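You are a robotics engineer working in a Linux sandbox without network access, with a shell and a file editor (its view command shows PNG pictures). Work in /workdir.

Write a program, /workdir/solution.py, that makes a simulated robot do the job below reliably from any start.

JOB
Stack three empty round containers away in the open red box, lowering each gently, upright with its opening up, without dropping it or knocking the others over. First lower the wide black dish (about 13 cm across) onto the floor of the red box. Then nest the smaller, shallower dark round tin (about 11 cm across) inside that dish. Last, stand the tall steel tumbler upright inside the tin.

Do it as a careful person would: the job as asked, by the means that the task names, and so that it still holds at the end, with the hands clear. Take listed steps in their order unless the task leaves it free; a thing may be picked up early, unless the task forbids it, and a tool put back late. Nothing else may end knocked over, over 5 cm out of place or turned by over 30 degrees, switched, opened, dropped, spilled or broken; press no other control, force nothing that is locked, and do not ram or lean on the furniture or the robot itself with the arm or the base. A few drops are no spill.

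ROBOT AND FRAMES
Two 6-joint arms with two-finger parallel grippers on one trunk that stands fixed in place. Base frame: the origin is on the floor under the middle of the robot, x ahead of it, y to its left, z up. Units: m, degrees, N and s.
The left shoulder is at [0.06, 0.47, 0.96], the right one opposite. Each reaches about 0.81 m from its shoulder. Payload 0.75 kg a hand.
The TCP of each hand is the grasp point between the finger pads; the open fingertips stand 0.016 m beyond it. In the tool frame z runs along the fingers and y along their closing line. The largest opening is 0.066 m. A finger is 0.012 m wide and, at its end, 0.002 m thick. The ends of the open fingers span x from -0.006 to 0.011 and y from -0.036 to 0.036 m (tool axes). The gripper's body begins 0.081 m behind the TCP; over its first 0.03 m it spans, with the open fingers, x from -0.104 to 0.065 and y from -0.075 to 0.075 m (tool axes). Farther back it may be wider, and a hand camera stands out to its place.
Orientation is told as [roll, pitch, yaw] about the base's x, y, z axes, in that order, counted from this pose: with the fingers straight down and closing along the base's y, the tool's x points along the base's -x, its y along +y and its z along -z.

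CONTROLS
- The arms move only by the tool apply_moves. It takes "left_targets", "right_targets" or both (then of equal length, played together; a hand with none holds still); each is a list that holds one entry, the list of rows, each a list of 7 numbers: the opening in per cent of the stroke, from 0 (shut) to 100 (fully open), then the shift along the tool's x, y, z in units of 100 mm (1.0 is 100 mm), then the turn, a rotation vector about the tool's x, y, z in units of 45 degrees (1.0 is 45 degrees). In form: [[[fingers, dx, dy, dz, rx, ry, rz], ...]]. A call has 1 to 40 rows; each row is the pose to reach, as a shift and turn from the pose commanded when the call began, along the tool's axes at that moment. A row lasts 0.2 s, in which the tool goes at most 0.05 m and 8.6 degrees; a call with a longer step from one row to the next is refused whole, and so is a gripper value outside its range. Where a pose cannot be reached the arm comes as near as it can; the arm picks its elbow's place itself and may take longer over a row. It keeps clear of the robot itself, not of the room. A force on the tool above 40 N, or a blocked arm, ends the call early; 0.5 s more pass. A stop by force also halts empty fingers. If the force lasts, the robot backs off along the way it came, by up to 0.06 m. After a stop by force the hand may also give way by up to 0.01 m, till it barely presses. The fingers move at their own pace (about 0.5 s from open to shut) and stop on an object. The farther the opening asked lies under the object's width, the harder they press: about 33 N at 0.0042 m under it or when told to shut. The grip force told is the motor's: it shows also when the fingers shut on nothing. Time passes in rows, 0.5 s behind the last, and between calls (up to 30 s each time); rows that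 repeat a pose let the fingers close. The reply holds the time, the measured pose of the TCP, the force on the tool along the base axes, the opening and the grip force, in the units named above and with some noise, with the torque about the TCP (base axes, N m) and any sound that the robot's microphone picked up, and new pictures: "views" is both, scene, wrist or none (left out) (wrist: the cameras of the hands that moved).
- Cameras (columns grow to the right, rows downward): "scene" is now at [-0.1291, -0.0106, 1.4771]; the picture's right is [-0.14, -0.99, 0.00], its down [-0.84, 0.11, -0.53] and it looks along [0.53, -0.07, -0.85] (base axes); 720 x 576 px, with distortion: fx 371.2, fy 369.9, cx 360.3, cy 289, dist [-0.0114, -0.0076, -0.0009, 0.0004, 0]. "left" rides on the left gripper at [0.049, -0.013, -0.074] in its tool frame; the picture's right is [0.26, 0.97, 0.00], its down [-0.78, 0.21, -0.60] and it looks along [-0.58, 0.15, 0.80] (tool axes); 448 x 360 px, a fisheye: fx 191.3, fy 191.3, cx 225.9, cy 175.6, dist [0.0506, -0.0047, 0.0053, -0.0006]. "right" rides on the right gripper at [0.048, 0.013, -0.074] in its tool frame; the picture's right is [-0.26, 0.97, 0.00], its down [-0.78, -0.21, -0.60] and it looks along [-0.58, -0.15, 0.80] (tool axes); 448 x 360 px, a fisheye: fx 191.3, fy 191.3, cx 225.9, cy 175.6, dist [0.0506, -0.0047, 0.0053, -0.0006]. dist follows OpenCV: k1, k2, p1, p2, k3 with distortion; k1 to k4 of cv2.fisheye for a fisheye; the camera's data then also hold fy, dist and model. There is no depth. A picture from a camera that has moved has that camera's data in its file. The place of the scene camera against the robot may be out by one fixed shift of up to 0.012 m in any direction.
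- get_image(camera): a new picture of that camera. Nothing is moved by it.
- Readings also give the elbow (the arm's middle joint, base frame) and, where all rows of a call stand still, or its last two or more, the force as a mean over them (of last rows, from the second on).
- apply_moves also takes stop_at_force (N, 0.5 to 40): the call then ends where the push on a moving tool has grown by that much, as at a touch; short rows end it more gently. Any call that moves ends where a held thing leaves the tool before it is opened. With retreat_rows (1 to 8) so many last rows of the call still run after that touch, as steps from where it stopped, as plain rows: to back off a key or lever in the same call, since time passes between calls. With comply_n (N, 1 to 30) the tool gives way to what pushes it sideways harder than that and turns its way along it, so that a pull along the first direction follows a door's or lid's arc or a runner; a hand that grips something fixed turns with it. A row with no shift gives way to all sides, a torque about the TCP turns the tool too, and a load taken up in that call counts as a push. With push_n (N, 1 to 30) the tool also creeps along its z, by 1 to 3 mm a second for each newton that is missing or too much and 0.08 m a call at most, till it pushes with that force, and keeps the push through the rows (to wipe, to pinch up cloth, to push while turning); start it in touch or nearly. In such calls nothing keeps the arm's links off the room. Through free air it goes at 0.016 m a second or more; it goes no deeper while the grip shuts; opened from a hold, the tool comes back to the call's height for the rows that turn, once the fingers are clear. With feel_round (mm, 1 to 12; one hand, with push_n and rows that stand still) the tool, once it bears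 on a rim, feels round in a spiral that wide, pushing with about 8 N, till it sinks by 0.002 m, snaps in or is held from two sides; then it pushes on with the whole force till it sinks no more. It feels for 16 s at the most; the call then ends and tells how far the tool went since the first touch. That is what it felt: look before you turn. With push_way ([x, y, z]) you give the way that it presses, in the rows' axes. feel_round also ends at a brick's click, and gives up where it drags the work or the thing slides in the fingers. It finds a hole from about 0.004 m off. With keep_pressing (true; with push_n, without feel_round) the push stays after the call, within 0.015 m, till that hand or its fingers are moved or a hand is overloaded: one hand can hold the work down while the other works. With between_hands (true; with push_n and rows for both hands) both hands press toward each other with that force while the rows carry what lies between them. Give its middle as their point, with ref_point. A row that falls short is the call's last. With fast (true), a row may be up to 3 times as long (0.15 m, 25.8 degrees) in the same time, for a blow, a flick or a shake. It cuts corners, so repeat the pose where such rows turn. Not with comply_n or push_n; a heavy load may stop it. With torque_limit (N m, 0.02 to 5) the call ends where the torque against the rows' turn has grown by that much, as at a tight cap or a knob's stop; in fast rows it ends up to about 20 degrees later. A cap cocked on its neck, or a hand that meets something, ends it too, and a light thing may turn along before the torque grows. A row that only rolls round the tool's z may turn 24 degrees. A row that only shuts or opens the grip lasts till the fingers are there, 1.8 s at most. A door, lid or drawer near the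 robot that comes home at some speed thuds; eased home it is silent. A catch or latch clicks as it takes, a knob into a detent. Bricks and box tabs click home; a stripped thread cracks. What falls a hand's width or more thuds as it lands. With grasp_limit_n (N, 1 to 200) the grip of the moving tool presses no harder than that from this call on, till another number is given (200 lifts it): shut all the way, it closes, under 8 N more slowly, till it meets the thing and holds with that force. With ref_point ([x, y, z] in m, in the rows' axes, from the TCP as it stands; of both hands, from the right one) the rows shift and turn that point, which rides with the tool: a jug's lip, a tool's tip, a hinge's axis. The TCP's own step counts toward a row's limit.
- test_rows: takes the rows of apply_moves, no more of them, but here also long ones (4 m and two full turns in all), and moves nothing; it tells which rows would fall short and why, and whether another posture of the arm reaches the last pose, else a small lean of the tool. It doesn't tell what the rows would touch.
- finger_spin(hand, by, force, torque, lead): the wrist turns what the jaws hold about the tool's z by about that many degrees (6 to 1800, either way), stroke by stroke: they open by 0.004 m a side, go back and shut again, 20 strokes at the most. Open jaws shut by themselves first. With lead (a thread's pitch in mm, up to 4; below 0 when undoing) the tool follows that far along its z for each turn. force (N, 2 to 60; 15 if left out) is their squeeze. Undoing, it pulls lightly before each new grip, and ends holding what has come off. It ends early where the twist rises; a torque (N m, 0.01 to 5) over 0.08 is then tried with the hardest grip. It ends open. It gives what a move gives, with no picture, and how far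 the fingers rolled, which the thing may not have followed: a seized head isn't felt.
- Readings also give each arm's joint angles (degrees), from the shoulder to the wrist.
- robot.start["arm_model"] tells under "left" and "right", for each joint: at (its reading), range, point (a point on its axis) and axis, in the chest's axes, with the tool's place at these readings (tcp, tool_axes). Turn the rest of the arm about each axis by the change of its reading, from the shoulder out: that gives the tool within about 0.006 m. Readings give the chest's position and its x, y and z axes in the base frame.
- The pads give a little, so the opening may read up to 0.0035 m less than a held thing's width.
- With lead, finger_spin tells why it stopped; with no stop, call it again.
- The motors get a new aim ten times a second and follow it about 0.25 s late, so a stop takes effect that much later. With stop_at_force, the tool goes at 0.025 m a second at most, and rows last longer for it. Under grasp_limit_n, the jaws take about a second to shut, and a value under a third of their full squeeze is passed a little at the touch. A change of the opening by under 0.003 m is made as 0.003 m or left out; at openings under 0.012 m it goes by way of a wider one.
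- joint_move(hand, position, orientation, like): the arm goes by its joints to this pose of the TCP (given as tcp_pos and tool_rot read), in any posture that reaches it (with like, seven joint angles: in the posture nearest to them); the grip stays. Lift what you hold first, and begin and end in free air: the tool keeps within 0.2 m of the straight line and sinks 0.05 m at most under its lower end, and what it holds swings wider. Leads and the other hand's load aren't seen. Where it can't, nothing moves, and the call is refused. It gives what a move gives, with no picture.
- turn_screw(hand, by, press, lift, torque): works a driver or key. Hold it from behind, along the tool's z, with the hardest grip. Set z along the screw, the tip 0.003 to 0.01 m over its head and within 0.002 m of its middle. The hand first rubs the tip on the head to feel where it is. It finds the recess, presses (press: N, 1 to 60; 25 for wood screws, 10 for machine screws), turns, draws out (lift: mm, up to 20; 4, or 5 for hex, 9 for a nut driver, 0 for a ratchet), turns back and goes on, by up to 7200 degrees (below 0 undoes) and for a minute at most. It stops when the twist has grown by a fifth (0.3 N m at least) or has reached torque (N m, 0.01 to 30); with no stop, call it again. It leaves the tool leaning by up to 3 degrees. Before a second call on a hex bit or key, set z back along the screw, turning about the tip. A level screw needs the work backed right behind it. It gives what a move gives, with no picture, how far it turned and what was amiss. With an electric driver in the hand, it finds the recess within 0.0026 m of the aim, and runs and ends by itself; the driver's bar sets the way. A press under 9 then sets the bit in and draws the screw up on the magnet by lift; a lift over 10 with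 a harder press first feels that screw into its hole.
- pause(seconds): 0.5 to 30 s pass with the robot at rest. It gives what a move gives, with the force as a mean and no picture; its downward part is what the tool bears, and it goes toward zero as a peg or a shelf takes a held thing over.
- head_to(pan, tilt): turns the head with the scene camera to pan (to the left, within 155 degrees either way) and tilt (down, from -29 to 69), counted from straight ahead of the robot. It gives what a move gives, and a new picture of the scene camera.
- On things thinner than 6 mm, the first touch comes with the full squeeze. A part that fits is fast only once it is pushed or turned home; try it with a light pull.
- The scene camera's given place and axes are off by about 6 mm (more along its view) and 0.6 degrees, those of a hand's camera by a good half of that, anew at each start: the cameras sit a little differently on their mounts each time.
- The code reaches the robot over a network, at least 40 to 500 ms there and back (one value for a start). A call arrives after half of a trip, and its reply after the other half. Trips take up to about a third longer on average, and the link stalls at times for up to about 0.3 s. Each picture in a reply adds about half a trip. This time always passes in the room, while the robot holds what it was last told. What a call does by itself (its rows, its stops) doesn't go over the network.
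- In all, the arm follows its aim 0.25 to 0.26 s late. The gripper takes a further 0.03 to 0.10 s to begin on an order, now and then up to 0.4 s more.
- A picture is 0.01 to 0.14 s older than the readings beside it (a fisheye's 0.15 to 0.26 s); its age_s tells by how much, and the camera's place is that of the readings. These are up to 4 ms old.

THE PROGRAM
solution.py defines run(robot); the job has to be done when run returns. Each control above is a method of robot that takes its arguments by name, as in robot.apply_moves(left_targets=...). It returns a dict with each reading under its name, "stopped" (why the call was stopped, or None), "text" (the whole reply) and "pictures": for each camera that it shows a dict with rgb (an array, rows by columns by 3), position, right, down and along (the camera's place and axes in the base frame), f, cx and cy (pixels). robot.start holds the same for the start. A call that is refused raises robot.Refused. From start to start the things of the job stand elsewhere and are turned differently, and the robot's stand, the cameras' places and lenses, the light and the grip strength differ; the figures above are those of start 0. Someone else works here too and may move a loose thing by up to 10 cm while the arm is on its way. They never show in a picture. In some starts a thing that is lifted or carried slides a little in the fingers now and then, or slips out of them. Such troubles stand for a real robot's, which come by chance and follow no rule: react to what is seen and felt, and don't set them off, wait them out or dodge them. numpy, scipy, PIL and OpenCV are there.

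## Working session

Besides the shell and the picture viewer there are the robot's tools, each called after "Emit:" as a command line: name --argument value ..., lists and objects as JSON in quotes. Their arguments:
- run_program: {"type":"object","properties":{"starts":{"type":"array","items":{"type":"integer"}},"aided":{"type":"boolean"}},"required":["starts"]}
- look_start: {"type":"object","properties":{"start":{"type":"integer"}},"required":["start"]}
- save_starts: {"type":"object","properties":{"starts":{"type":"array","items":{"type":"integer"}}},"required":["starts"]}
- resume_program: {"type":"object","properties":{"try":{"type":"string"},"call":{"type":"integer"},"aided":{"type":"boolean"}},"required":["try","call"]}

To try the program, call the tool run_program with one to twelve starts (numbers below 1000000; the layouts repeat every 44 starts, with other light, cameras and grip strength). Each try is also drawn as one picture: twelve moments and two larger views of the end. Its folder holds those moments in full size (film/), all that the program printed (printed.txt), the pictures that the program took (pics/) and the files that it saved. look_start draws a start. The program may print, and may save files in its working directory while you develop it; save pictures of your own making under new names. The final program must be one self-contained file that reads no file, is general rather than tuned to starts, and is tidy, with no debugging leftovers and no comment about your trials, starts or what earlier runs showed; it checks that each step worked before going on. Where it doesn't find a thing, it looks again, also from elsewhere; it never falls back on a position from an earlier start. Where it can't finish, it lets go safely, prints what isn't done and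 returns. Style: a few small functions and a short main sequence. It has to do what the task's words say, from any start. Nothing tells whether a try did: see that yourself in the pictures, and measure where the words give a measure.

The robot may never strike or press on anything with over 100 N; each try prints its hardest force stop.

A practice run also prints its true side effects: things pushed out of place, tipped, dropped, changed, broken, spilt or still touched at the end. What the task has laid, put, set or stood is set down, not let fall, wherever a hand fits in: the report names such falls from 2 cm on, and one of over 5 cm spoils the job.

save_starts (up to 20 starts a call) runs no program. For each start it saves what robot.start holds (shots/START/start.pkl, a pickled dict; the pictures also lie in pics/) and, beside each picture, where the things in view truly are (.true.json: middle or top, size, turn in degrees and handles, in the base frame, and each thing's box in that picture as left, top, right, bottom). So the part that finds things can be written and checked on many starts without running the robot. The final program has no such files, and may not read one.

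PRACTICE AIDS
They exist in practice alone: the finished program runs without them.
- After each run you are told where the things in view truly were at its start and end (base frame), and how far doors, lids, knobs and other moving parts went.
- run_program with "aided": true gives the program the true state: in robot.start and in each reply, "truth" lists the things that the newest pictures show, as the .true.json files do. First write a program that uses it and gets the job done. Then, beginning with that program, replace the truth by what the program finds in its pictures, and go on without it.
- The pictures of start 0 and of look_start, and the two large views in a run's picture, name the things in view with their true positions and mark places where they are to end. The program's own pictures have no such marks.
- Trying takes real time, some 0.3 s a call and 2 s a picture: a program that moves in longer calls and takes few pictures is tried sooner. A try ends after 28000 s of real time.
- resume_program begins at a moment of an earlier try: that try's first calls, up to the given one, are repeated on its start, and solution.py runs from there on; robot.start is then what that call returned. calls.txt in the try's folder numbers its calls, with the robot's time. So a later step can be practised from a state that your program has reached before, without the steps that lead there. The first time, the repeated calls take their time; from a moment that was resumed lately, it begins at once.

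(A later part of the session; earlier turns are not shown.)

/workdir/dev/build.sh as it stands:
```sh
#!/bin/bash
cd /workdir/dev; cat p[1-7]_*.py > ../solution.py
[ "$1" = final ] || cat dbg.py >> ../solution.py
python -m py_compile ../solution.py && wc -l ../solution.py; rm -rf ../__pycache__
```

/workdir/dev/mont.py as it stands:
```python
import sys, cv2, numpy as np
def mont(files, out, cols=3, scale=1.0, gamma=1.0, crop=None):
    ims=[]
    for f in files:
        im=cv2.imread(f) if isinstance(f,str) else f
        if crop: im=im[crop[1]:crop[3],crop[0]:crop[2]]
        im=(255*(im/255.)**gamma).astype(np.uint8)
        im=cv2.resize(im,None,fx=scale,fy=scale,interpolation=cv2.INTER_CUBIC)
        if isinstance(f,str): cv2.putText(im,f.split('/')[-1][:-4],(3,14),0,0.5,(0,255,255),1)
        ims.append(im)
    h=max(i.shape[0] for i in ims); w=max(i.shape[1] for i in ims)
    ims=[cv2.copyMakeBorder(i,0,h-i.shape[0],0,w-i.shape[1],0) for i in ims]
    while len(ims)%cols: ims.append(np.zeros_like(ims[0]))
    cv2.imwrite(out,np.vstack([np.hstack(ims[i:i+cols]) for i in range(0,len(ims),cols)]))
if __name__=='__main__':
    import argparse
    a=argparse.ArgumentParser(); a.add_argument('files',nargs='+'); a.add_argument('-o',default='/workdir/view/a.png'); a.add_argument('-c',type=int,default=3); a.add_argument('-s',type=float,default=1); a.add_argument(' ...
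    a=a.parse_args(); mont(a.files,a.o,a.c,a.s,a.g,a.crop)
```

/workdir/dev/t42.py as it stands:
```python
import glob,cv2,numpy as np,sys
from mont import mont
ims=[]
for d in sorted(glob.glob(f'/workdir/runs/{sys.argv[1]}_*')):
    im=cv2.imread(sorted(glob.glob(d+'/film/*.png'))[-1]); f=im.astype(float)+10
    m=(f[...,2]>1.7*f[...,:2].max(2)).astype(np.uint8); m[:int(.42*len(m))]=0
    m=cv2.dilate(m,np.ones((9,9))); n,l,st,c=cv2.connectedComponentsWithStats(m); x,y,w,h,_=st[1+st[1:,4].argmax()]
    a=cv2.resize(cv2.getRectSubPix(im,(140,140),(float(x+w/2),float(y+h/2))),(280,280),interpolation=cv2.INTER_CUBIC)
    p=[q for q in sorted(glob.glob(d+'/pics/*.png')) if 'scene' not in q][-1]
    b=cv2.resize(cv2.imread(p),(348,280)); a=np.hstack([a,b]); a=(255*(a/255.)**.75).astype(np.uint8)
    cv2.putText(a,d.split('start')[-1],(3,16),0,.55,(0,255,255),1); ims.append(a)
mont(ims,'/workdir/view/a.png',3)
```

```bash
cd /workdir/dev; for d in ../runs/030_*; do echo $(basename $d) "maxlean $(grep -o 'lean [0-9.]*' $d/trace.txt | awk '{print $2}' | sort -n | tail -1)" "maxcalls $(grep ' go ' $d/trace.txt | grep -o 'calls [0-9]*' | awk '{print $2}' | sort -n | tail -1)" $(grep CHECK $d/trace.txt | awk '{print $3,$4,$5}'); done; grep -h "lower to -15\|lower to -[0-9]\|lower to [0-9]\.[0-9][1-9]" ../runs/030_*/trace.txt | cut -c1-170 | head -60; ./build.sh final; mkdir -p bak030; cp p[1-7]_*.py bak030/; cp ../solution.py bak030/solution_final.py; diff bak021/solution_final_022.py ../solution.py; grep -n -i "truth\|pickle\|open(" ../solution.py
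```

```text
030_start180436 maxlean 17.25 maxcalls 2 dish True 0.94 tin True 0.96 tumbler True 0.90
030_start2217 maxlean 8.00 maxcalls 2 dish True 0.87 tin True 0.88 tumbler True 0.77
030_start2266 maxlean 17.75 maxcalls 4 dish True 0.94 tin True 0.92 tumbler True 0.81
030_start2313 maxlean 5.50 maxcalls 3 dish True 0.94 tin True 0.91 tumbler True 0.93
030_start2360 maxlean 17.00 maxcalls 2 dish True 0.85 tin True 0.93 tumbler True 0.82
030_start2410 maxlean 4.25 maxcalls 2 dish True 0.93 tin True 0.92 tumbler True 0.89
030_start2457 maxlean 20.25 maxcalls 2 dish True 0.94 tin True 0.92 tumbler True 0.85
030_start2505 maxlean 6.25 maxcalls 2 dish True 0.91 tin True 0.90 tumbler True 0.81
030_start2527 maxlean 10.50 maxcalls 2 dish True 0.88 tin True 0.93 tumbler True 0.72
030_start2570 maxlean 14.00 maxcalls 2 dish True 0.79 tin True 0.92 tumbler True 0.71
030_start2610 maxlean 7.25 maxcalls 4 dish True 0.82 tin True 0.91 tumbler True 0.83
030_start396012 maxlean 20.25 maxcalls 2 dish True 0.94 tin True 0.94 tumbler True 0.87
[57]  lower to -15.00 got -2.53 calls 11 off [2.2 2.7] w 3.80 tau -7.05 held true-est (box axes) [-2.1  1.6  8.7] tilt true 3 est 4.13 w 3.80
[103]  lower to -15.00 got -0.90 calls 9 off [-0.1  0.4] w 3.40 tau -5.14 held true-est (box axes) [-7.3 -2.0  2.1] tilt true 1 est 0.18 w 3.40
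[165]  lower to -15.00 got 1.26 calls 9 off [ 2.6 -1.1] w 4.10 tau -5.59 held true-est (box axes) [-1.2  1.0  6.5] tilt true 0 est 7.66 w 4.10
[216]  lower to -15.00 got -6.99 calls 11 off [ 1.9 -2.0] w 2.30 tau -6.19 held true-est (box axes) [-20.8   6.1   7.9] tilt true 1 est 0.24 w 2.30
[262]  lower to -15.00 got 3.58 calls 8 off [ 1.0 -0.7] w 2.30 tau -5.09 held true-est (box axes) [-1.4 -0.6 -0.5] tilt true 0 est 0.42 w 2.30
[59]  lower to -15.00 got -4.47 calls 11 off [2.2 0.8] w 3.60 tau -6.18 held true-est (box axes) [-0.4 -0.0  9.6] tilt true 0 est 5.10 w 3.60
[105]  lower to -15.00 got 4.53 calls 9 off [-0.8 -0.3] w 3.60 tau -5.17 held true-est (box axes) [ 1.9 -2.3  7.3] tilt true 1 est 10.91 w 3.60
[152]  lower to -15.00 got 0.08 calls 9 off [ 1.2 -2.5] w 2.10 tau -5.68 held true-est (box axes) [-2.5  0.4  3.8] tilt true 2 est 0.68 w 2.10
[58]  lower to -15.00 got 1.17 calls 11 off [1.1 1.4] w 4.10 tau -6.48 held true-est (box axes) [-1.1 -0.1  9.8] tilt true 2 est 9.57 w 4.10
[104]  lower to -15.00 got 0.35 calls 9 off [ 1.3 -0.0] w 3.50 tau -6.22 held true-est (box axes) [-0.4 -4.2 -0.6] tilt true 0 est 0.30 w 3.50
[157]  lower to -15.00 got -10.35 calls 13 off [4.5 1.7] w 3.80 tau -7.09 held true-est (box axes) [ 9.4 -3.9 10.7] tilt true 0 est 0.50 w 3.80
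[199]  lower to -4.96 got 8.03 calls 7 off [1.1 0.5] w 2.60 tau -5.11 held true-est (box axes) [-1.5  0.7  1.9] tilt true 3 est 7.92 w 2.60
[244]  lower to -15.00 got 12.66 calls 6 off [ 0.5 -2.3] w 5.20 tau -6.29 held true-est (box axes) [-6.4 -2.3 -9.6] tilt true 0 est 0.89 w 5.20
[56]  lower to -15.00 got -4.62 calls 11 off [0.2 2.6] w 4.10 tau -7.79 held true-est (box axes) [ 0.9 -0.0 10.3] tilt true 0 est 5.48 w 4.10
[105]  lower to -15.00 got 1.42 calls 9 off [ 0.4 -0.4] w 2.20 tau -7.25 held true-est (box axes) [-1.3 -0.2 -1.2] tilt true 0 est 0.19 w 2.20
[154]  lower to -15.00 got 1.33 calls 9 off [ 0.0 -0.1] w 3.40 tau -7.13 held true-est (box axes) [ 1.9 -0.4 -1.4] tilt true 0 est 0.57 w 3.40
[200]  lower to -9.94 got 4.56 calls 9 off [3.7 2.3] w 2.50 tau -5.40 held true-est (box axes) [1.6 1.8 3.0] tilt true 2 est 5.52 w 2.50
[250]  lower to -15.00 got 0.06 calls 10 off [ 2.0 -1.0] w 5.00 tau -5.70 held true-est (box axes) [-1.1 -0.1  3.0] tilt true 0 est 0.83 w 5.00
[55]  lower to -15.00 got 1.48 calls 8 off [ 2.0 -0.7] w 4.00 tau -5.27 held true-est (box axes) [-3.7 -2.2 -1.8] tilt true 0 est 0.83 w 4.00
[99]  lower to -15.00 got 4.11 calls 8 off [2.4 0.6] w 4.00 tau -5.01 held true-est (box axes) [ 2.7 -3.5  4.8] tilt true 1 est 7.78 w 4.00
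[148]  lower to -15.00 got 2.48 calls 9 off [-0.3 -3.3] w 2.60 tau -5.68 held true-est (box axes) [ 0.2 -0.8  1.3] tilt true 1 est 1.07 w 2.60
[57]  lower to -15.00 got -1.64 calls 10 off [2.8 0.1] w 3.40 tau -6.08 held true-est (box axes) [-0.2 -1.4  1.9] tilt true 0 est 0.31 w 3.40
[118]  lower to -15.00 got 11.41 calls 7 off [3.8 2.6] w 3.10 tau -6.58 held true-est (box axes) [ -5.3 -17.6 -11.2] tilt true 0 est 0.91 w 3.10
[165]  lower to -4.62 got 1.63 calls 9 off [0.5 0.2] w 2.60 tau -6.21 held true-est (box axes) [1.5 0.2 3.5] tilt true 0 est 4.88 w 2.60
[211]  lower to -15.00 got 5.93 calls 7 off [-0.0 -2.1] w 3.40 tau -5.98 held true-est (box axes) [ 1.0 -0.1 -2.7] tilt true 0 est 0.77 w 3.40
[72]  lower to -15.00 got -8.39 calls 11 off [3.3 1.5] w 2.30 tau -6.68 held true-est (box axes) [-4.6 -0.8  7.0] tilt true 0 est 1.27 w 2.30
[121]  lower to -15.00 got -4.60 calls 11 off [ 2.7 -1.1] w 3.60 tau -6.02 held true-est (box axes) [-0.1 -0.1 14.1] tilt true 0 est 9.13 w 3.60
[170]  lower to 1.24 got 5.31 calls 10 off [ 2.2 -1.3] w 3.60 tau -5.09 held true-est (box axes) [2.4 2.2 0.6] tilt true 2 est 4.72 w 3.60
[220]  lower to -15.00 got 2.95 calls 10 off [ 1.8 -1.6] w 2.90 tau -5.08 held true-est (box axes) [ 0.3 -1.1  0.1] tilt true 0 est 0.57 w 2.90
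[53]  lower to -15.00 got -8.05 calls 11 off [ 1.1 -1.1] w 2.40 tau -5.02 held true-est (box axes) [3.0 0.1 8.3] tilt true 0 est 0.72 w 2.40
[118]  lower to -3.98 got 3.98 calls 9 off [1.8 2.7] w 3.60 tau -6.49 held true-est (box axes) [-1.7 -1.3  5.5] tilt true 1 est 8.54 w 3.60
[165]  lower to -15.00 got 6.14 calls 10 off [ 2.1 -2.8] w 4.80 tau -6.26 held true-est (box axes) [ 1.5  2.0 -2.2] tilt true 3 est 1.42 w 4.80
[72]  lower to -15.00 got -12.09 calls 13 off [3.8 1.4] w 5.90 tau -5.94 held true-est (box axes) [ 5.1  0.1 21.8] tilt true 0 est 9.41 w 5.90
[122]  lower to -15.00 got 1.71 calls 12 off [4.1 0.5] w 3.50 tau -7.52 held true-est (box axes) [-1.4  2.3  9.1] tilt true 0 est 10.86 w 3.50
[171]  lower to -15.00 got 2.44 calls 9 off [ 0.8 -1.6] w 2.60 tau -5.46 held true-est (box axes) [-0.5  1.0  0.5] tilt true 1 est 0.61 w 2.60
[74]  lower to -15.00 got -3.93 calls 10 off [ 0.8 -0.7] w 3.50 tau -7.24 held true-est (box axes) [ 2.6 -2.9  9.6] tilt true 0 est 5.56 w 3.50
[120]  lower to -15.00 got -0.02 calls 9 off [0.4 0.2] w 2.90 tau -5.56 held true-est (box axes) [-4.3  0.9 -0.3] tilt true 0 est 0.41 w 2.90
[168]  lower to -7.54 got 2.09 calls 9 off [0.9 1.5] w 2.50 tau -5.85 held true-est (box axes) [ 2.1 -3.5  4.4] tilt true 1 est 5.45 w 2.50
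[214]  lower to -15.00 got -2.95 calls 10 off [ 0.0 -1.1] w 2.20 tau -5.43 held true-est (box axes) [-8.0 -3.9  3.8] tilt true 3 est 0.46 w 2.20
[260]  lower to -15.00 got -0.34 calls 9 off [-0.1  0.9] w 2.10 tau -5.37 held true-est (box axes) [-4.7 -2.2  3.6] tilt true 0 est 0.53 w 2.10
[58]  lower to -15.00 got -2.92 calls 10 off [ 2.7 -0.8] w 2.30 tau -5.84 held true-est (box axes) [ 6.6 -0.5  3.0] tilt true 0 est 0.19 w 2.30
[107]  lower to 5.95 got 6.49 calls 8 off [0.3 0.8] w 4.20 tau -5.00 held true-est (box axes) [-3.4  0.6  4.4] tilt true 3 est 7.84 w 4.20
[153]  lower to -15.00 got -4.51 calls 10 off [-1.6 -0.7] w 2.60 tau -5.02 held true-est (box axes) [-2.0 10.2  4.5] tilt true 1 est 0.25 w 2.60
[202]  lower to -15.00 got -0.55 calls 10 off [0.6 2.5] w 3.90 tau -5.34 held true-est (box axes) [2.3 0.2 4.8] tilt true 1 est 0.47 w 3.90
[58]  lower to -15.00 got 10.47 calls 7 off [-1.0 -0.9] w 2.60 tau -5.51 held true-est (box axes) [1.7 0.4 4.0] tilt true 9 est 8.99 w 2.60
[105]  lower to -10.57 got 1.18 calls 9 off [ 1.2 -1.6] w 4.20 tau -5.69 held true-est (box axes) [ 2.9 -0.6  3.9] tilt true 0 est 4.97 w 4.20
[156]  lower to -15.00 got 0.87 calls 12 off [ 3.0 -1.7] w 2.20 tau -5.71 held true-est (box axes) [-3.7 -1.1  1.5] tilt true 1 est 1.64 w 2.20
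1094 ../solution.py
355c355,356
< UPPER, FORE, HAND, REACH = 0.3059, 0.3000, 0.1997, 0.595
---
> UPPER, FORE, HAND = 0.3059, 0.3000, 0.1997
> REACH = 0.586  # from shoulder to wrist; a straighter arm does not follow its commands well
864,865c865,867
<     """Places along the table's front where the cup can stand for a moment."""
<     spots = grid(bench.edge + cup.foot + np.arange(0.012, 0.2, 0.025), np.arange(-0.32, 0.321, 0.02), [TABLE])
---
>     """Places where the cup can stand for a moment; the taller it is, the farther back from the table's edge."""
>     nearest = bench.edge + cup.foot + cup.height / 3
>     spots = grid(nearest + np.arange(0, 0.19, 0.025), np.arange(-0.32, 0.321, 0.02), [TABLE])
```

Emit:
run_program --starts '[5012,7777,15151,31313,48484,77007,123456,234567,345678,456789,678901,890123]'

```text
start 5012: the program ran to its end; ended at 548 s after 267 calls; force stops 0; side effects: none; picture: runs/031_start5012/film.png
truly, at the start (base frame, m): black parts dish middle [0.416, -0.376, 0.773], turned -10.0 degrees; scrap box middle [0.481, -0.157, 0.812], turned -81.0 degrees; round tin middle [0.413, 0.206, 0.766], turned 98.0 degrees; steel tumbler middle [0.566, 0.16, 0.807], turned 163.0 degrees
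truly, at the end (base frame, m): black parts dish middle [0.487, -0.151, 0.777], turned 131.0 degrees; scrap box middle [0.481, -0.154, 0.813], turned -81.0 degrees; round tin middle [0.488, -0.151, 0.774], turned 43.0 degrees; steel tumbler middle [0.485, -0.156, 0.819], turned 110.0 degrees
truly, parts that move: cooler motor shaft turns from 0 (shut) to 360 (open) degrees: -0 at the start, -0 to -0 on the way, -0 at the end; tester dial turns from 0 (shut) to 110 (open) degrees: 0 at the start, 0 to 0 on the way, 0 at the end
Starting afresh: the tin seems to have moved.
The dish, the tin and the tumbler are stacked in the box.

start 7777: the program ran to its end; ended at 368 s after 214 calls; force stops 0; side effects: none; picture: runs/031_start7777/film.png
truly, at the start (base frame, m): black parts dish middle [0.482, -0.541, 0.773], turned -167.0 degrees; scrap box middle [0.507, -0.26, 0.812], turned 86.0 degrees; round tin middle [0.352, -0.047, 0.766], turned 5.0 degrees; steel tumbler middle [0.46, 0.129, 0.807], turned 168.0 degrees
truly, at the end (base frame, m): black parts dish middle [0.504, -0.249, 0.777], turned -77.0 degrees; scrap box middle [0.507, -0.252, 0.813], turned 86.0 degrees; round tin middle [0.503, -0.248, 0.774], turned -155.0 degrees; steel tumbler middle [0.508, -0.241, 0.819], turned 138.0 degrees
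truly, parts that move: cooler motor shaft turns from 0 (shut) to 360 (open) degrees: -0 at the start, -0 to -0 on the way, -0 at the end; tester dial turns from 0 (shut) to 110 (open) degrees: 0 at the start, 0 to 0 on the way, 0 at the end
Starting afresh: the red box seems to have moved.
The dish, the tin and the tumbler are stacked in the box.

start 15151: the program ran to its end; ended at 511 s after 266 calls; force stops 0; side effects: none; picture: runs/031_start15151/film.png
truly, at the start (base frame, m): black parts dish middle [0.489, -0.38, 0.773], turned 167.0 degrees; scrap box middle [0.487, -0.119, 0.812], turned -80.0 degrees; round tin middle [0.365, 0.155, 0.766], turned 10.0 degrees; steel tumbler middle [0.514, 0.187, 0.807], turned 14.0 degrees
truly, at the end (base frame, m): black parts dish middle [0.489, -0.115, 0.777], turned -95.0 degrees; scrap box middle [0.487, -0.119, 0.813], turned -80.0 degrees; round tin middle [0.49, -0.115, 0.774], turned -18.0 degrees; steel tumbler middle [0.487, -0.119, 0.819], turned 26.0 degrees
truly, parts that move: cooler motor shaft turns from 0 (shut) to 360 (open) degrees: -0 at the start, -0 to -0 on the way, -0 at the end; tester dial turns from 0 (shut) to 110 (open) degrees: 0 at the start, 0 to 0 on the way, 0 at the end
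Starting afresh: the left hand does not see the tin.
The dish, the tin and the tumbler are stacked in the box.

start 31313: the program ran to its end; ended at 387 s after 215 calls; force stops 0; side effects: none; picture: runs/031_start31313/film.png
truly, at the start (base frame, m): black parts dish middle [0.463, -0.25, 0.773], turned 100.0 degrees; scrap box middle [0.443, -0.061, 0.812], turned -82.0 degrees; round tin middle [0.378, 0.235, 0.766], turned -17.0 degrees; steel tumbler middle [0.549, 0.255, 0.807], turned -63.0 degrees
truly, at the end (base frame, m): black parts dish middle [0.438, -0.062, 0.777], turned 120.0 degrees; scrap box middle [0.443, -0.06, 0.813], turned -82.0 degrees; round tin middle [0.439, -0.062, 0.774], turned -73.0 degrees; steel tumbler middle [0.438, -0.066, 0.819], turned -49.0 degrees
truly, parts that move: cooler motor shaft turns from 0 (shut) to 360 (open) degrees: -0 at the start, -0 to -0 on the way, -0 at the end; tester dial turns from 0 (shut) to 110 (open) degrees: 0 at the start, 0 to 0 on the way, 0 at the end
Starting afresh: the tin seems to have moved.
The dish, the tin and the tumbler are stacked in the box.

start 48484: the program ran to its end; ended at 551 s after 254 calls; force stops 0; side effects: none; picture: runs/031_start48484/film.png
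truly, at the start (base frame, m): black parts dish middle [0.416, -0.376, 0.773], turned -10.0 degrees; scrap box middle [0.481, -0.157, 0.812], turned -81.0 degrees; round tin middle [0.413, 0.206, 0.766], turned 98.0 degrees; steel tumbler middle [0.566, 0.16, 0.807], turned 163.0 degrees
truly, at the end (base frame, m): black parts dish middle [0.482, -0.153, 0.777], turned 136.0 degrees; scrap box middle [0.481, -0.157, 0.813], turned -81.0 degrees; round tin middle [0.483, -0.153, 0.774], turned 65.0 degrees; steel tumbler middle [0.48, -0.153, 0.819], turned 84.0 degrees
truly, parts that move: cooler motor shaft turns from 0 (shut) to 360 (open) degrees: -0 at the start, -0 to -0 on the way, -0 at the end; tester dial turns from 0 (shut) to 110 (open) degrees: 0 at the start, 0 to 0 on the way, 0 at the end
The dish, the tin and the tumbler are stacked in the box.

start 77007: the program ran to its end; ended at 412 s after 211 calls; force stops 0; side effects: none; picture: runs/031_start77007/film.png
truly, at the start (base frame, m): black parts dish middle [0.365, -0.474, 0.773], turned 69.0 degrees; scrap box middle [0.401, -0.231, 0.812], turned 66.0 degrees; round tin middle [0.352, 0.025, 0.766], turned -65.0 degrees; steel tumbler middle [0.42, 0.186, 0.807], turned 30.0 degrees
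truly, at the end (base frame, m): black parts dish middle [0.405, -0.236, 0.777], turned 179.0 degrees; scrap box middle [0.401, -0.231, 0.813], turned 66.0 degrees; round tin middle [0.404, -0.236, 0.774], turned 61.0 degrees; steel tumbler middle [0.406, -0.238, 0.819], turned -175.0 degrees
truly, parts that move: tester dial turns from 0 (shut) to 110 (open) degrees: 0 at the start, 0 to 0 on the way, 0 at the end; cooler motor shaft turns from 0 (shut) to 360 (open) degrees: -0 at the start, -0 to -0 on the way, -0 at the end
Starting afresh: the right hand does not see the dish.
The dish, the tin and the tumbler are stacked in the box.

start 123456: the program ran to its end; ended at 542 s after 257 calls; force stops 0; side effects: none; picture: runs/031_start123456/film.png
truly, at the start (base frame, m): black parts dish middle [0.378, -0.419, 0.773], turned -50.0 degrees; scrap box middle [0.542, -0.122, 0.812], turned 151.0 degrees; round tin middle [0.363, 0.162, 0.766], turned 19.0 degrees; steel tumbler middle [0.548, 0.332, 0.807], turned 88.0 degrees
truly, at the end (base frame, m): black parts dish middle [0.559, -0.092, 0.777], turned 92.0 degrees; scrap box middle [0.542, -0.122, 0.813], turned 151.0 degrees; round tin middle [0.56, -0.091, 0.774], turned 63.0 degrees; steel tumbler middle [0.562, -0.092, 0.819], turned 143.0 degrees
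truly, parts that move: cooler motor shaft turns from 0 (shut) to 360 (open) degrees: -0 at the start, -0 to -0 on the way, -0 at the end; tester dial turns from 0 (shut) to 110 (open) degrees: 0 at the start, 0 to 0 on the way, 0 at the end
The dish, the tin and the tumbler are stacked in the box.

start 234567: the program ran to its end; ended at 324 s after 155 calls; force stops 0; side effects: none; picture: runs/031_start234567/film.png
truly, at the start (base frame, m): black parts dish middle [0.46, -0.235, 0.773], turned 81.0 degrees; scrap box middle [0.43, -0.01, 0.812], turned 90.0 degrees; round tin middle [0.431, 0.148, 0.766], turned 179.0 degrees; steel tumbler middle [0.419, 0.35, 0.807], turned 146.0 degrees
truly, at the end (base frame, m): black parts dish middle [0.457, -0.006, 0.777], turned 103.0 degrees; scrap box middle [0.43, -0.009, 0.813], turned 90.0 degrees; round tin middle [0.459, -0.005, 0.774], turned -111.0 degrees; steel tumbler middle [0.462, -0.003, 0.819], turned 178.0 degrees
truly, parts that move: cooler motor shaft turns from 0 (shut) to 360 (open) degrees: -0 at the start, -0 to -0 on the way, -0 at the end; tester dial turns from 0 (shut) to 110 (open) degrees: 0 at the start, 0 to 0 on the way, 0 at the end
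The dish, the tin and the tumbler are stacked in the box.

start 345678: the program ran to its end; ended at 461 s after 256 calls; force stops 0; side effects: none; picture: runs/031_start345678/film.png
truly, at the start (base frame, m): black parts dish middle [0.56, -0.386, 0.773], turned -82.0 degrees; scrap box middle [0.472, -0.116, 0.812], turned -133.0 degrees; round tin middle [0.422, 0.109, 0.766], turned 78.0 degrees; steel tumbler middle [0.571, 0.247, 0.807], turned -81.0 degrees
truly, at the end (base frame, m): black parts dish middle [0.47, -0.112, 0.777], turned -91.0 degrees; scrap box middle [0.472, -0.116, 0.813], turned -133.0 degrees; round tin middle [0.47, -0.113, 0.774], turned 19.0 degrees; steel tumbler middle [0.47, -0.108, 0.819], turned -172.0 degrees
truly, parts that move: cooler motor shaft turns from 0 (shut) to 360 (open) degrees: -0 at the start, -0 to -0 on the way, -0 at the end; tester dial turns from 0 (shut) to 110 (open) degrees: 0 at the start, 0 to 0 on the way, 0 at the end
The dish, the tin and the tumbler are stacked in the box.

start 456789: the program ran to its end; ended at 511 s after 260 calls; force stops 0; side effects: none; picture: runs/031_start456789/film.png
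truly, at the start (base frame, m): black parts dish middle [0.416, -0.323, 0.773], turned -94.0 degrees; scrap box middle [0.437, -0.091, 0.812], turned 161.0 degrees; round tin middle [0.577, 0.123, 0.766], turned -102.0 degrees; steel tumbler middle [0.436, 0.337, 0.807], turned -85.0 degrees
truly, at the end (base frame, m): black parts dish middle [0.431, -0.119, 0.777], turned 116.0 degrees; scrap box middle [0.438, -0.091, 0.813], turned 162.0 degrees; round tin middle [0.43, -0.12, 0.774], turned 103.0 degrees; steel tumbler middle [0.436, -0.121, 0.819], turned -155.0 degrees
truly, parts that move: tester dial turns from 0 (shut) to 110 (open) degrees: 0 at the start, 0 to 0 on the way, 0 at the end; cooler motor shaft turns from 0 (shut) to 360 (open) degrees: -0 at the start, -0 to -0 on the way, -0 at the end
The dish, the tin and the tumbler are stacked in the box.

start 678901: the program ran to its end; ended at 526 s after 263 calls; force stops 0; side effects: none; picture: runs/031_start678901/film.png
truly, at the start (base frame, m): black parts dish middle [0.416, -0.323, 0.773], turned -94.0 degrees; scrap box middle [0.437, -0.091, 0.812], turned 161.0 degrees; round tin middle [0.577, 0.123, 0.766], turned -102.0 degrees; steel tumbler middle [0.436, 0.337, 0.807], turned -85.0 degrees
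truly, at the end (base frame, m): black parts dish middle [0.427, -0.112, 0.777], turned 111.0 degrees; scrap box middle [0.437, -0.091, 0.813], turned 161.0 degrees; round tin middle [0.426, -0.114, 0.774], turned 168.0 degrees; steel tumbler middle [0.428, -0.121, 0.819], turned -156.0 degrees
truly, parts that move: tester dial turns from 0 (shut) to 110 (open) degrees: 0 at the start, 0 to 0 on the way, 0 at the end; cooler motor shaft turns from 0 (shut) to 360 (open) degrees: -0 at the start, -0 to -0 on the way, -0 at the end
The dish, the tin and the tumbler are stacked in the box.

start 890123: the program ran to its end; ended at 339 s after 174 calls; force stops 0; side effects: none; picture: runs/031_start890123/film.png
truly, at the start (base frame, m): black parts dish middle [0.46, -0.235, 0.773], turned 81.0 degrees; scrap box middle [0.43, -0.01, 0.812], turned 90.0 degrees; round tin middle [0.431, 0.148, 0.766], turned 179.0 degrees; steel tumbler middle [0.419, 0.35, 0.807], turned 146.0 degrees
truly, at the end (base frame, m): black parts dish middle [0.46, -0.009, 0.777], turned 89.0 degrees; scrap box middle [0.43, -0.011, 0.813], turned 90.0 degrees; round tin middle [0.461, -0.008, 0.774], turned -113.0 degrees; steel tumbler middle [0.462, -0.008, 0.819], turned 8.0 degrees
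truly, parts that move: cooler motor shaft turns from 0 (shut) to 360 (open) degrees: -0 at the start, -0 to -0 on the way, -0 at the end; tester dial turns from 0 (shut) to 110 (open) degrees: 0 at the start, 0 to 0 on the way, 0 at the end
Starting afresh: the tumbler seems to have moved.
The dish, the tin and the tumbler are stacked in the box.
```

```bash
cd /workdir/dev; python t42.py 031; cat ../runs/031_start7777/calls.txt | awk '{printf "%s:%s:%s ", $1,$2,substr($4,1,3)}' | fold -w 220; ls ../runs/031_start7777/pics | grep png | tr '\n' ' '
```

```text
1:7.1:app 2:12.3:app 3:15.7:app 4:16.8:hea 5:20.2:get 6:27.3:app 7:27.3:get 8:27.7:get 9:28.1:get 10:35.6:app 11:35.6:get 12:43.3:app 13:45.9:app 14:45.9:get 15:46.3:get 16:53.7:app 17:55.8:app 18:56.9:hea 19:64.9:app 20
:66.5:app 21:66.5:get 22:66.9:get 23:69.3:app 24:69.4:get 25:71.3:app 26:72.9:app 27:74.4:app 28:76.0:app 29:76.0:get 30:77.8:app 31:79.9:app 32:80.0:get 33:83.3:app 34:83.4:get 35:89.5:app 36:89.5:get 37:89.8:get 38:91.
9:app 39:93.0:app 40:94.0:app 41:94.1:get 42:95.9:app 43:97.3:app 44:98.8:app 45:100.0:app 46:100.1:get 47:101.6:app 48:103.0:app 49:104.4:app 50:105.5:app 51:106.5:app 52:107.4:app 53:108.4:app 54:109.4:app 55:110.9:app
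 56:113.1:app 57:114.5:app 58:114.5:get 59:117.2:app 60:119.2:app 61:119.2:get 62:124.5:app 63:125.5:hea 64:135.3:app 65:137.9:app 66:139.5:app 67:139.5:get 68:139.8:get 69:142.0:app 70:142.0:get 71:143.9:app 72:145.5:ap
p 73:146.9:app 74:148.2:app 75:148.3:get 76:150.0:app 77:152.2:app 78:152.2:get 79:155.4:app 80:155.5:get 81:160.5:app 82:160.6:get 83:160.8:get 84:164.3:app 85:165.4:hea 86:174.2:app 87:177.6:app 88:177.6:get 89:177.9:g
et 90:180.0:app 91:181.4:app 92:182.8:app 93:182.9:get 94:184.8:app 95:186.3:app 96:187.7:app 97:188.7:app 98:188.7:get 99:190.5:app 100:192.1:app 101:193.5:app 102:194.7:app 103:195.6:app 104:196.6:app 105:197.5:app 106
:198.5:app 107:199.5:app 108:201.0:app 109:203.4:app 110:203.4:get 111:206.1:app 112:207.9:app 113:207.9:get 114:214.0:app 115:215.1:hea 116:224.2:app 117:225.7:app 118:225.8:get 119:226.0:get 120:227.3:app 121:227.4:get
 122:228.9:app 123:230.5:app 124:231.8:app 125:233.2:app 126:233.9:app 127:234.0:get 128:235.7:app 129:237.7:app 130:237.8:get 131:241.7:app 132:241.8:get 133:249.1:app 134:249.1:get 135:249.3:get 136:249.5:get 137:251.3
:app 138:252.9:app 139:254.3:app 140:255.6:app 141:255.7:get 142:257.6:app 143:259.0:app 144:260.4:app 145:261.3:app 146:261.4:get 147:263.2:app 148:264.7:app 149:266.1:app 150:266.9:app 151:267.8:app 152:268.8:app 153:2
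69.7:app 154:270.7:app 155:271.6:app 156:272.6:app 157:274.2:app 158:276.5:app 159:276.6:get 160:278.1:app 161:279.9:app 162:287.2:app 163:289.1:app 164:290.1:hea 165:299.5:app 166:301.7:app 167:303.2:app 168:303.3:get 1
69:303.5:get 170:305.5:app 171:305.5:get 172:307.3:app 173:308.6:app 174:310.0:app 175:311.2:app 176:311.2:get 177:313.0:app 178:314.9:app 179:315.0:get 180:318.6:app 181:319.9:app 182:320.0:get 183:326.2:app 184:326.3:g
et 185:326.5:get 186:326.7:get 187:328.7:app 188:329.8:app 189:329.9:get 190:331.6:app 191:332.9:app 192:334.3:app 193:335.1:app 194:335.1:get 195:336.7:app 196:338.3:app 197:339.8:app 198:340.6:app 199:341.6:app 200:342
.5:app 201:343.5:app 202:344.4:app 203:345.4:app 204:347.0:app 205:349.3:app 206:349.4:get 207:350.5:app 208:352.1:app 209:352.1:get 210:357.5:app 211:358.5:hea 212:361.8:hea 213:365.2:hea 214:368.1:hea 000_left.png 000_right.png 000_scene.png 006_scene.png 007_right.png 010_scene.png 011_right.png 012_right.png 015_left.png 019_scene.png 020_left.png 024_scene.png 028_scene.png 029_right.png 031_right.png 037_right.png 041_right.png 043_right.png 046_scene.png 047_right.png 051_right.png 057_right.png 072_right.png 075_right.png 078_scene.png 083_scene.png 084_right.png 086_right.png 092_right.png 095_right.png 098_right.png 100_scene.png 101_right.png 103_scene.png 107_scene.png 108_right.png 112_right.png 118_right.png 131_right.png 134_right.png 137_scene.png 140_scene.png 141_left.png 143_left.png 149_left.png 153_left.png 155_left.png 157_scene.png 158_scene.png 159_left.png 164_left.png 169_left.png 183_left.png 189_scene.png 193_scene.png 194_right.png 196_right.png 201_right.png 204_right.png 208_right.png 210_scene.png 211_scene.png 212_right.png 215_right.png 220_right.png 233_right.png 236_right.png 238_scene.png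 239_scene.png 240_scene.png 241_scene.png 
```

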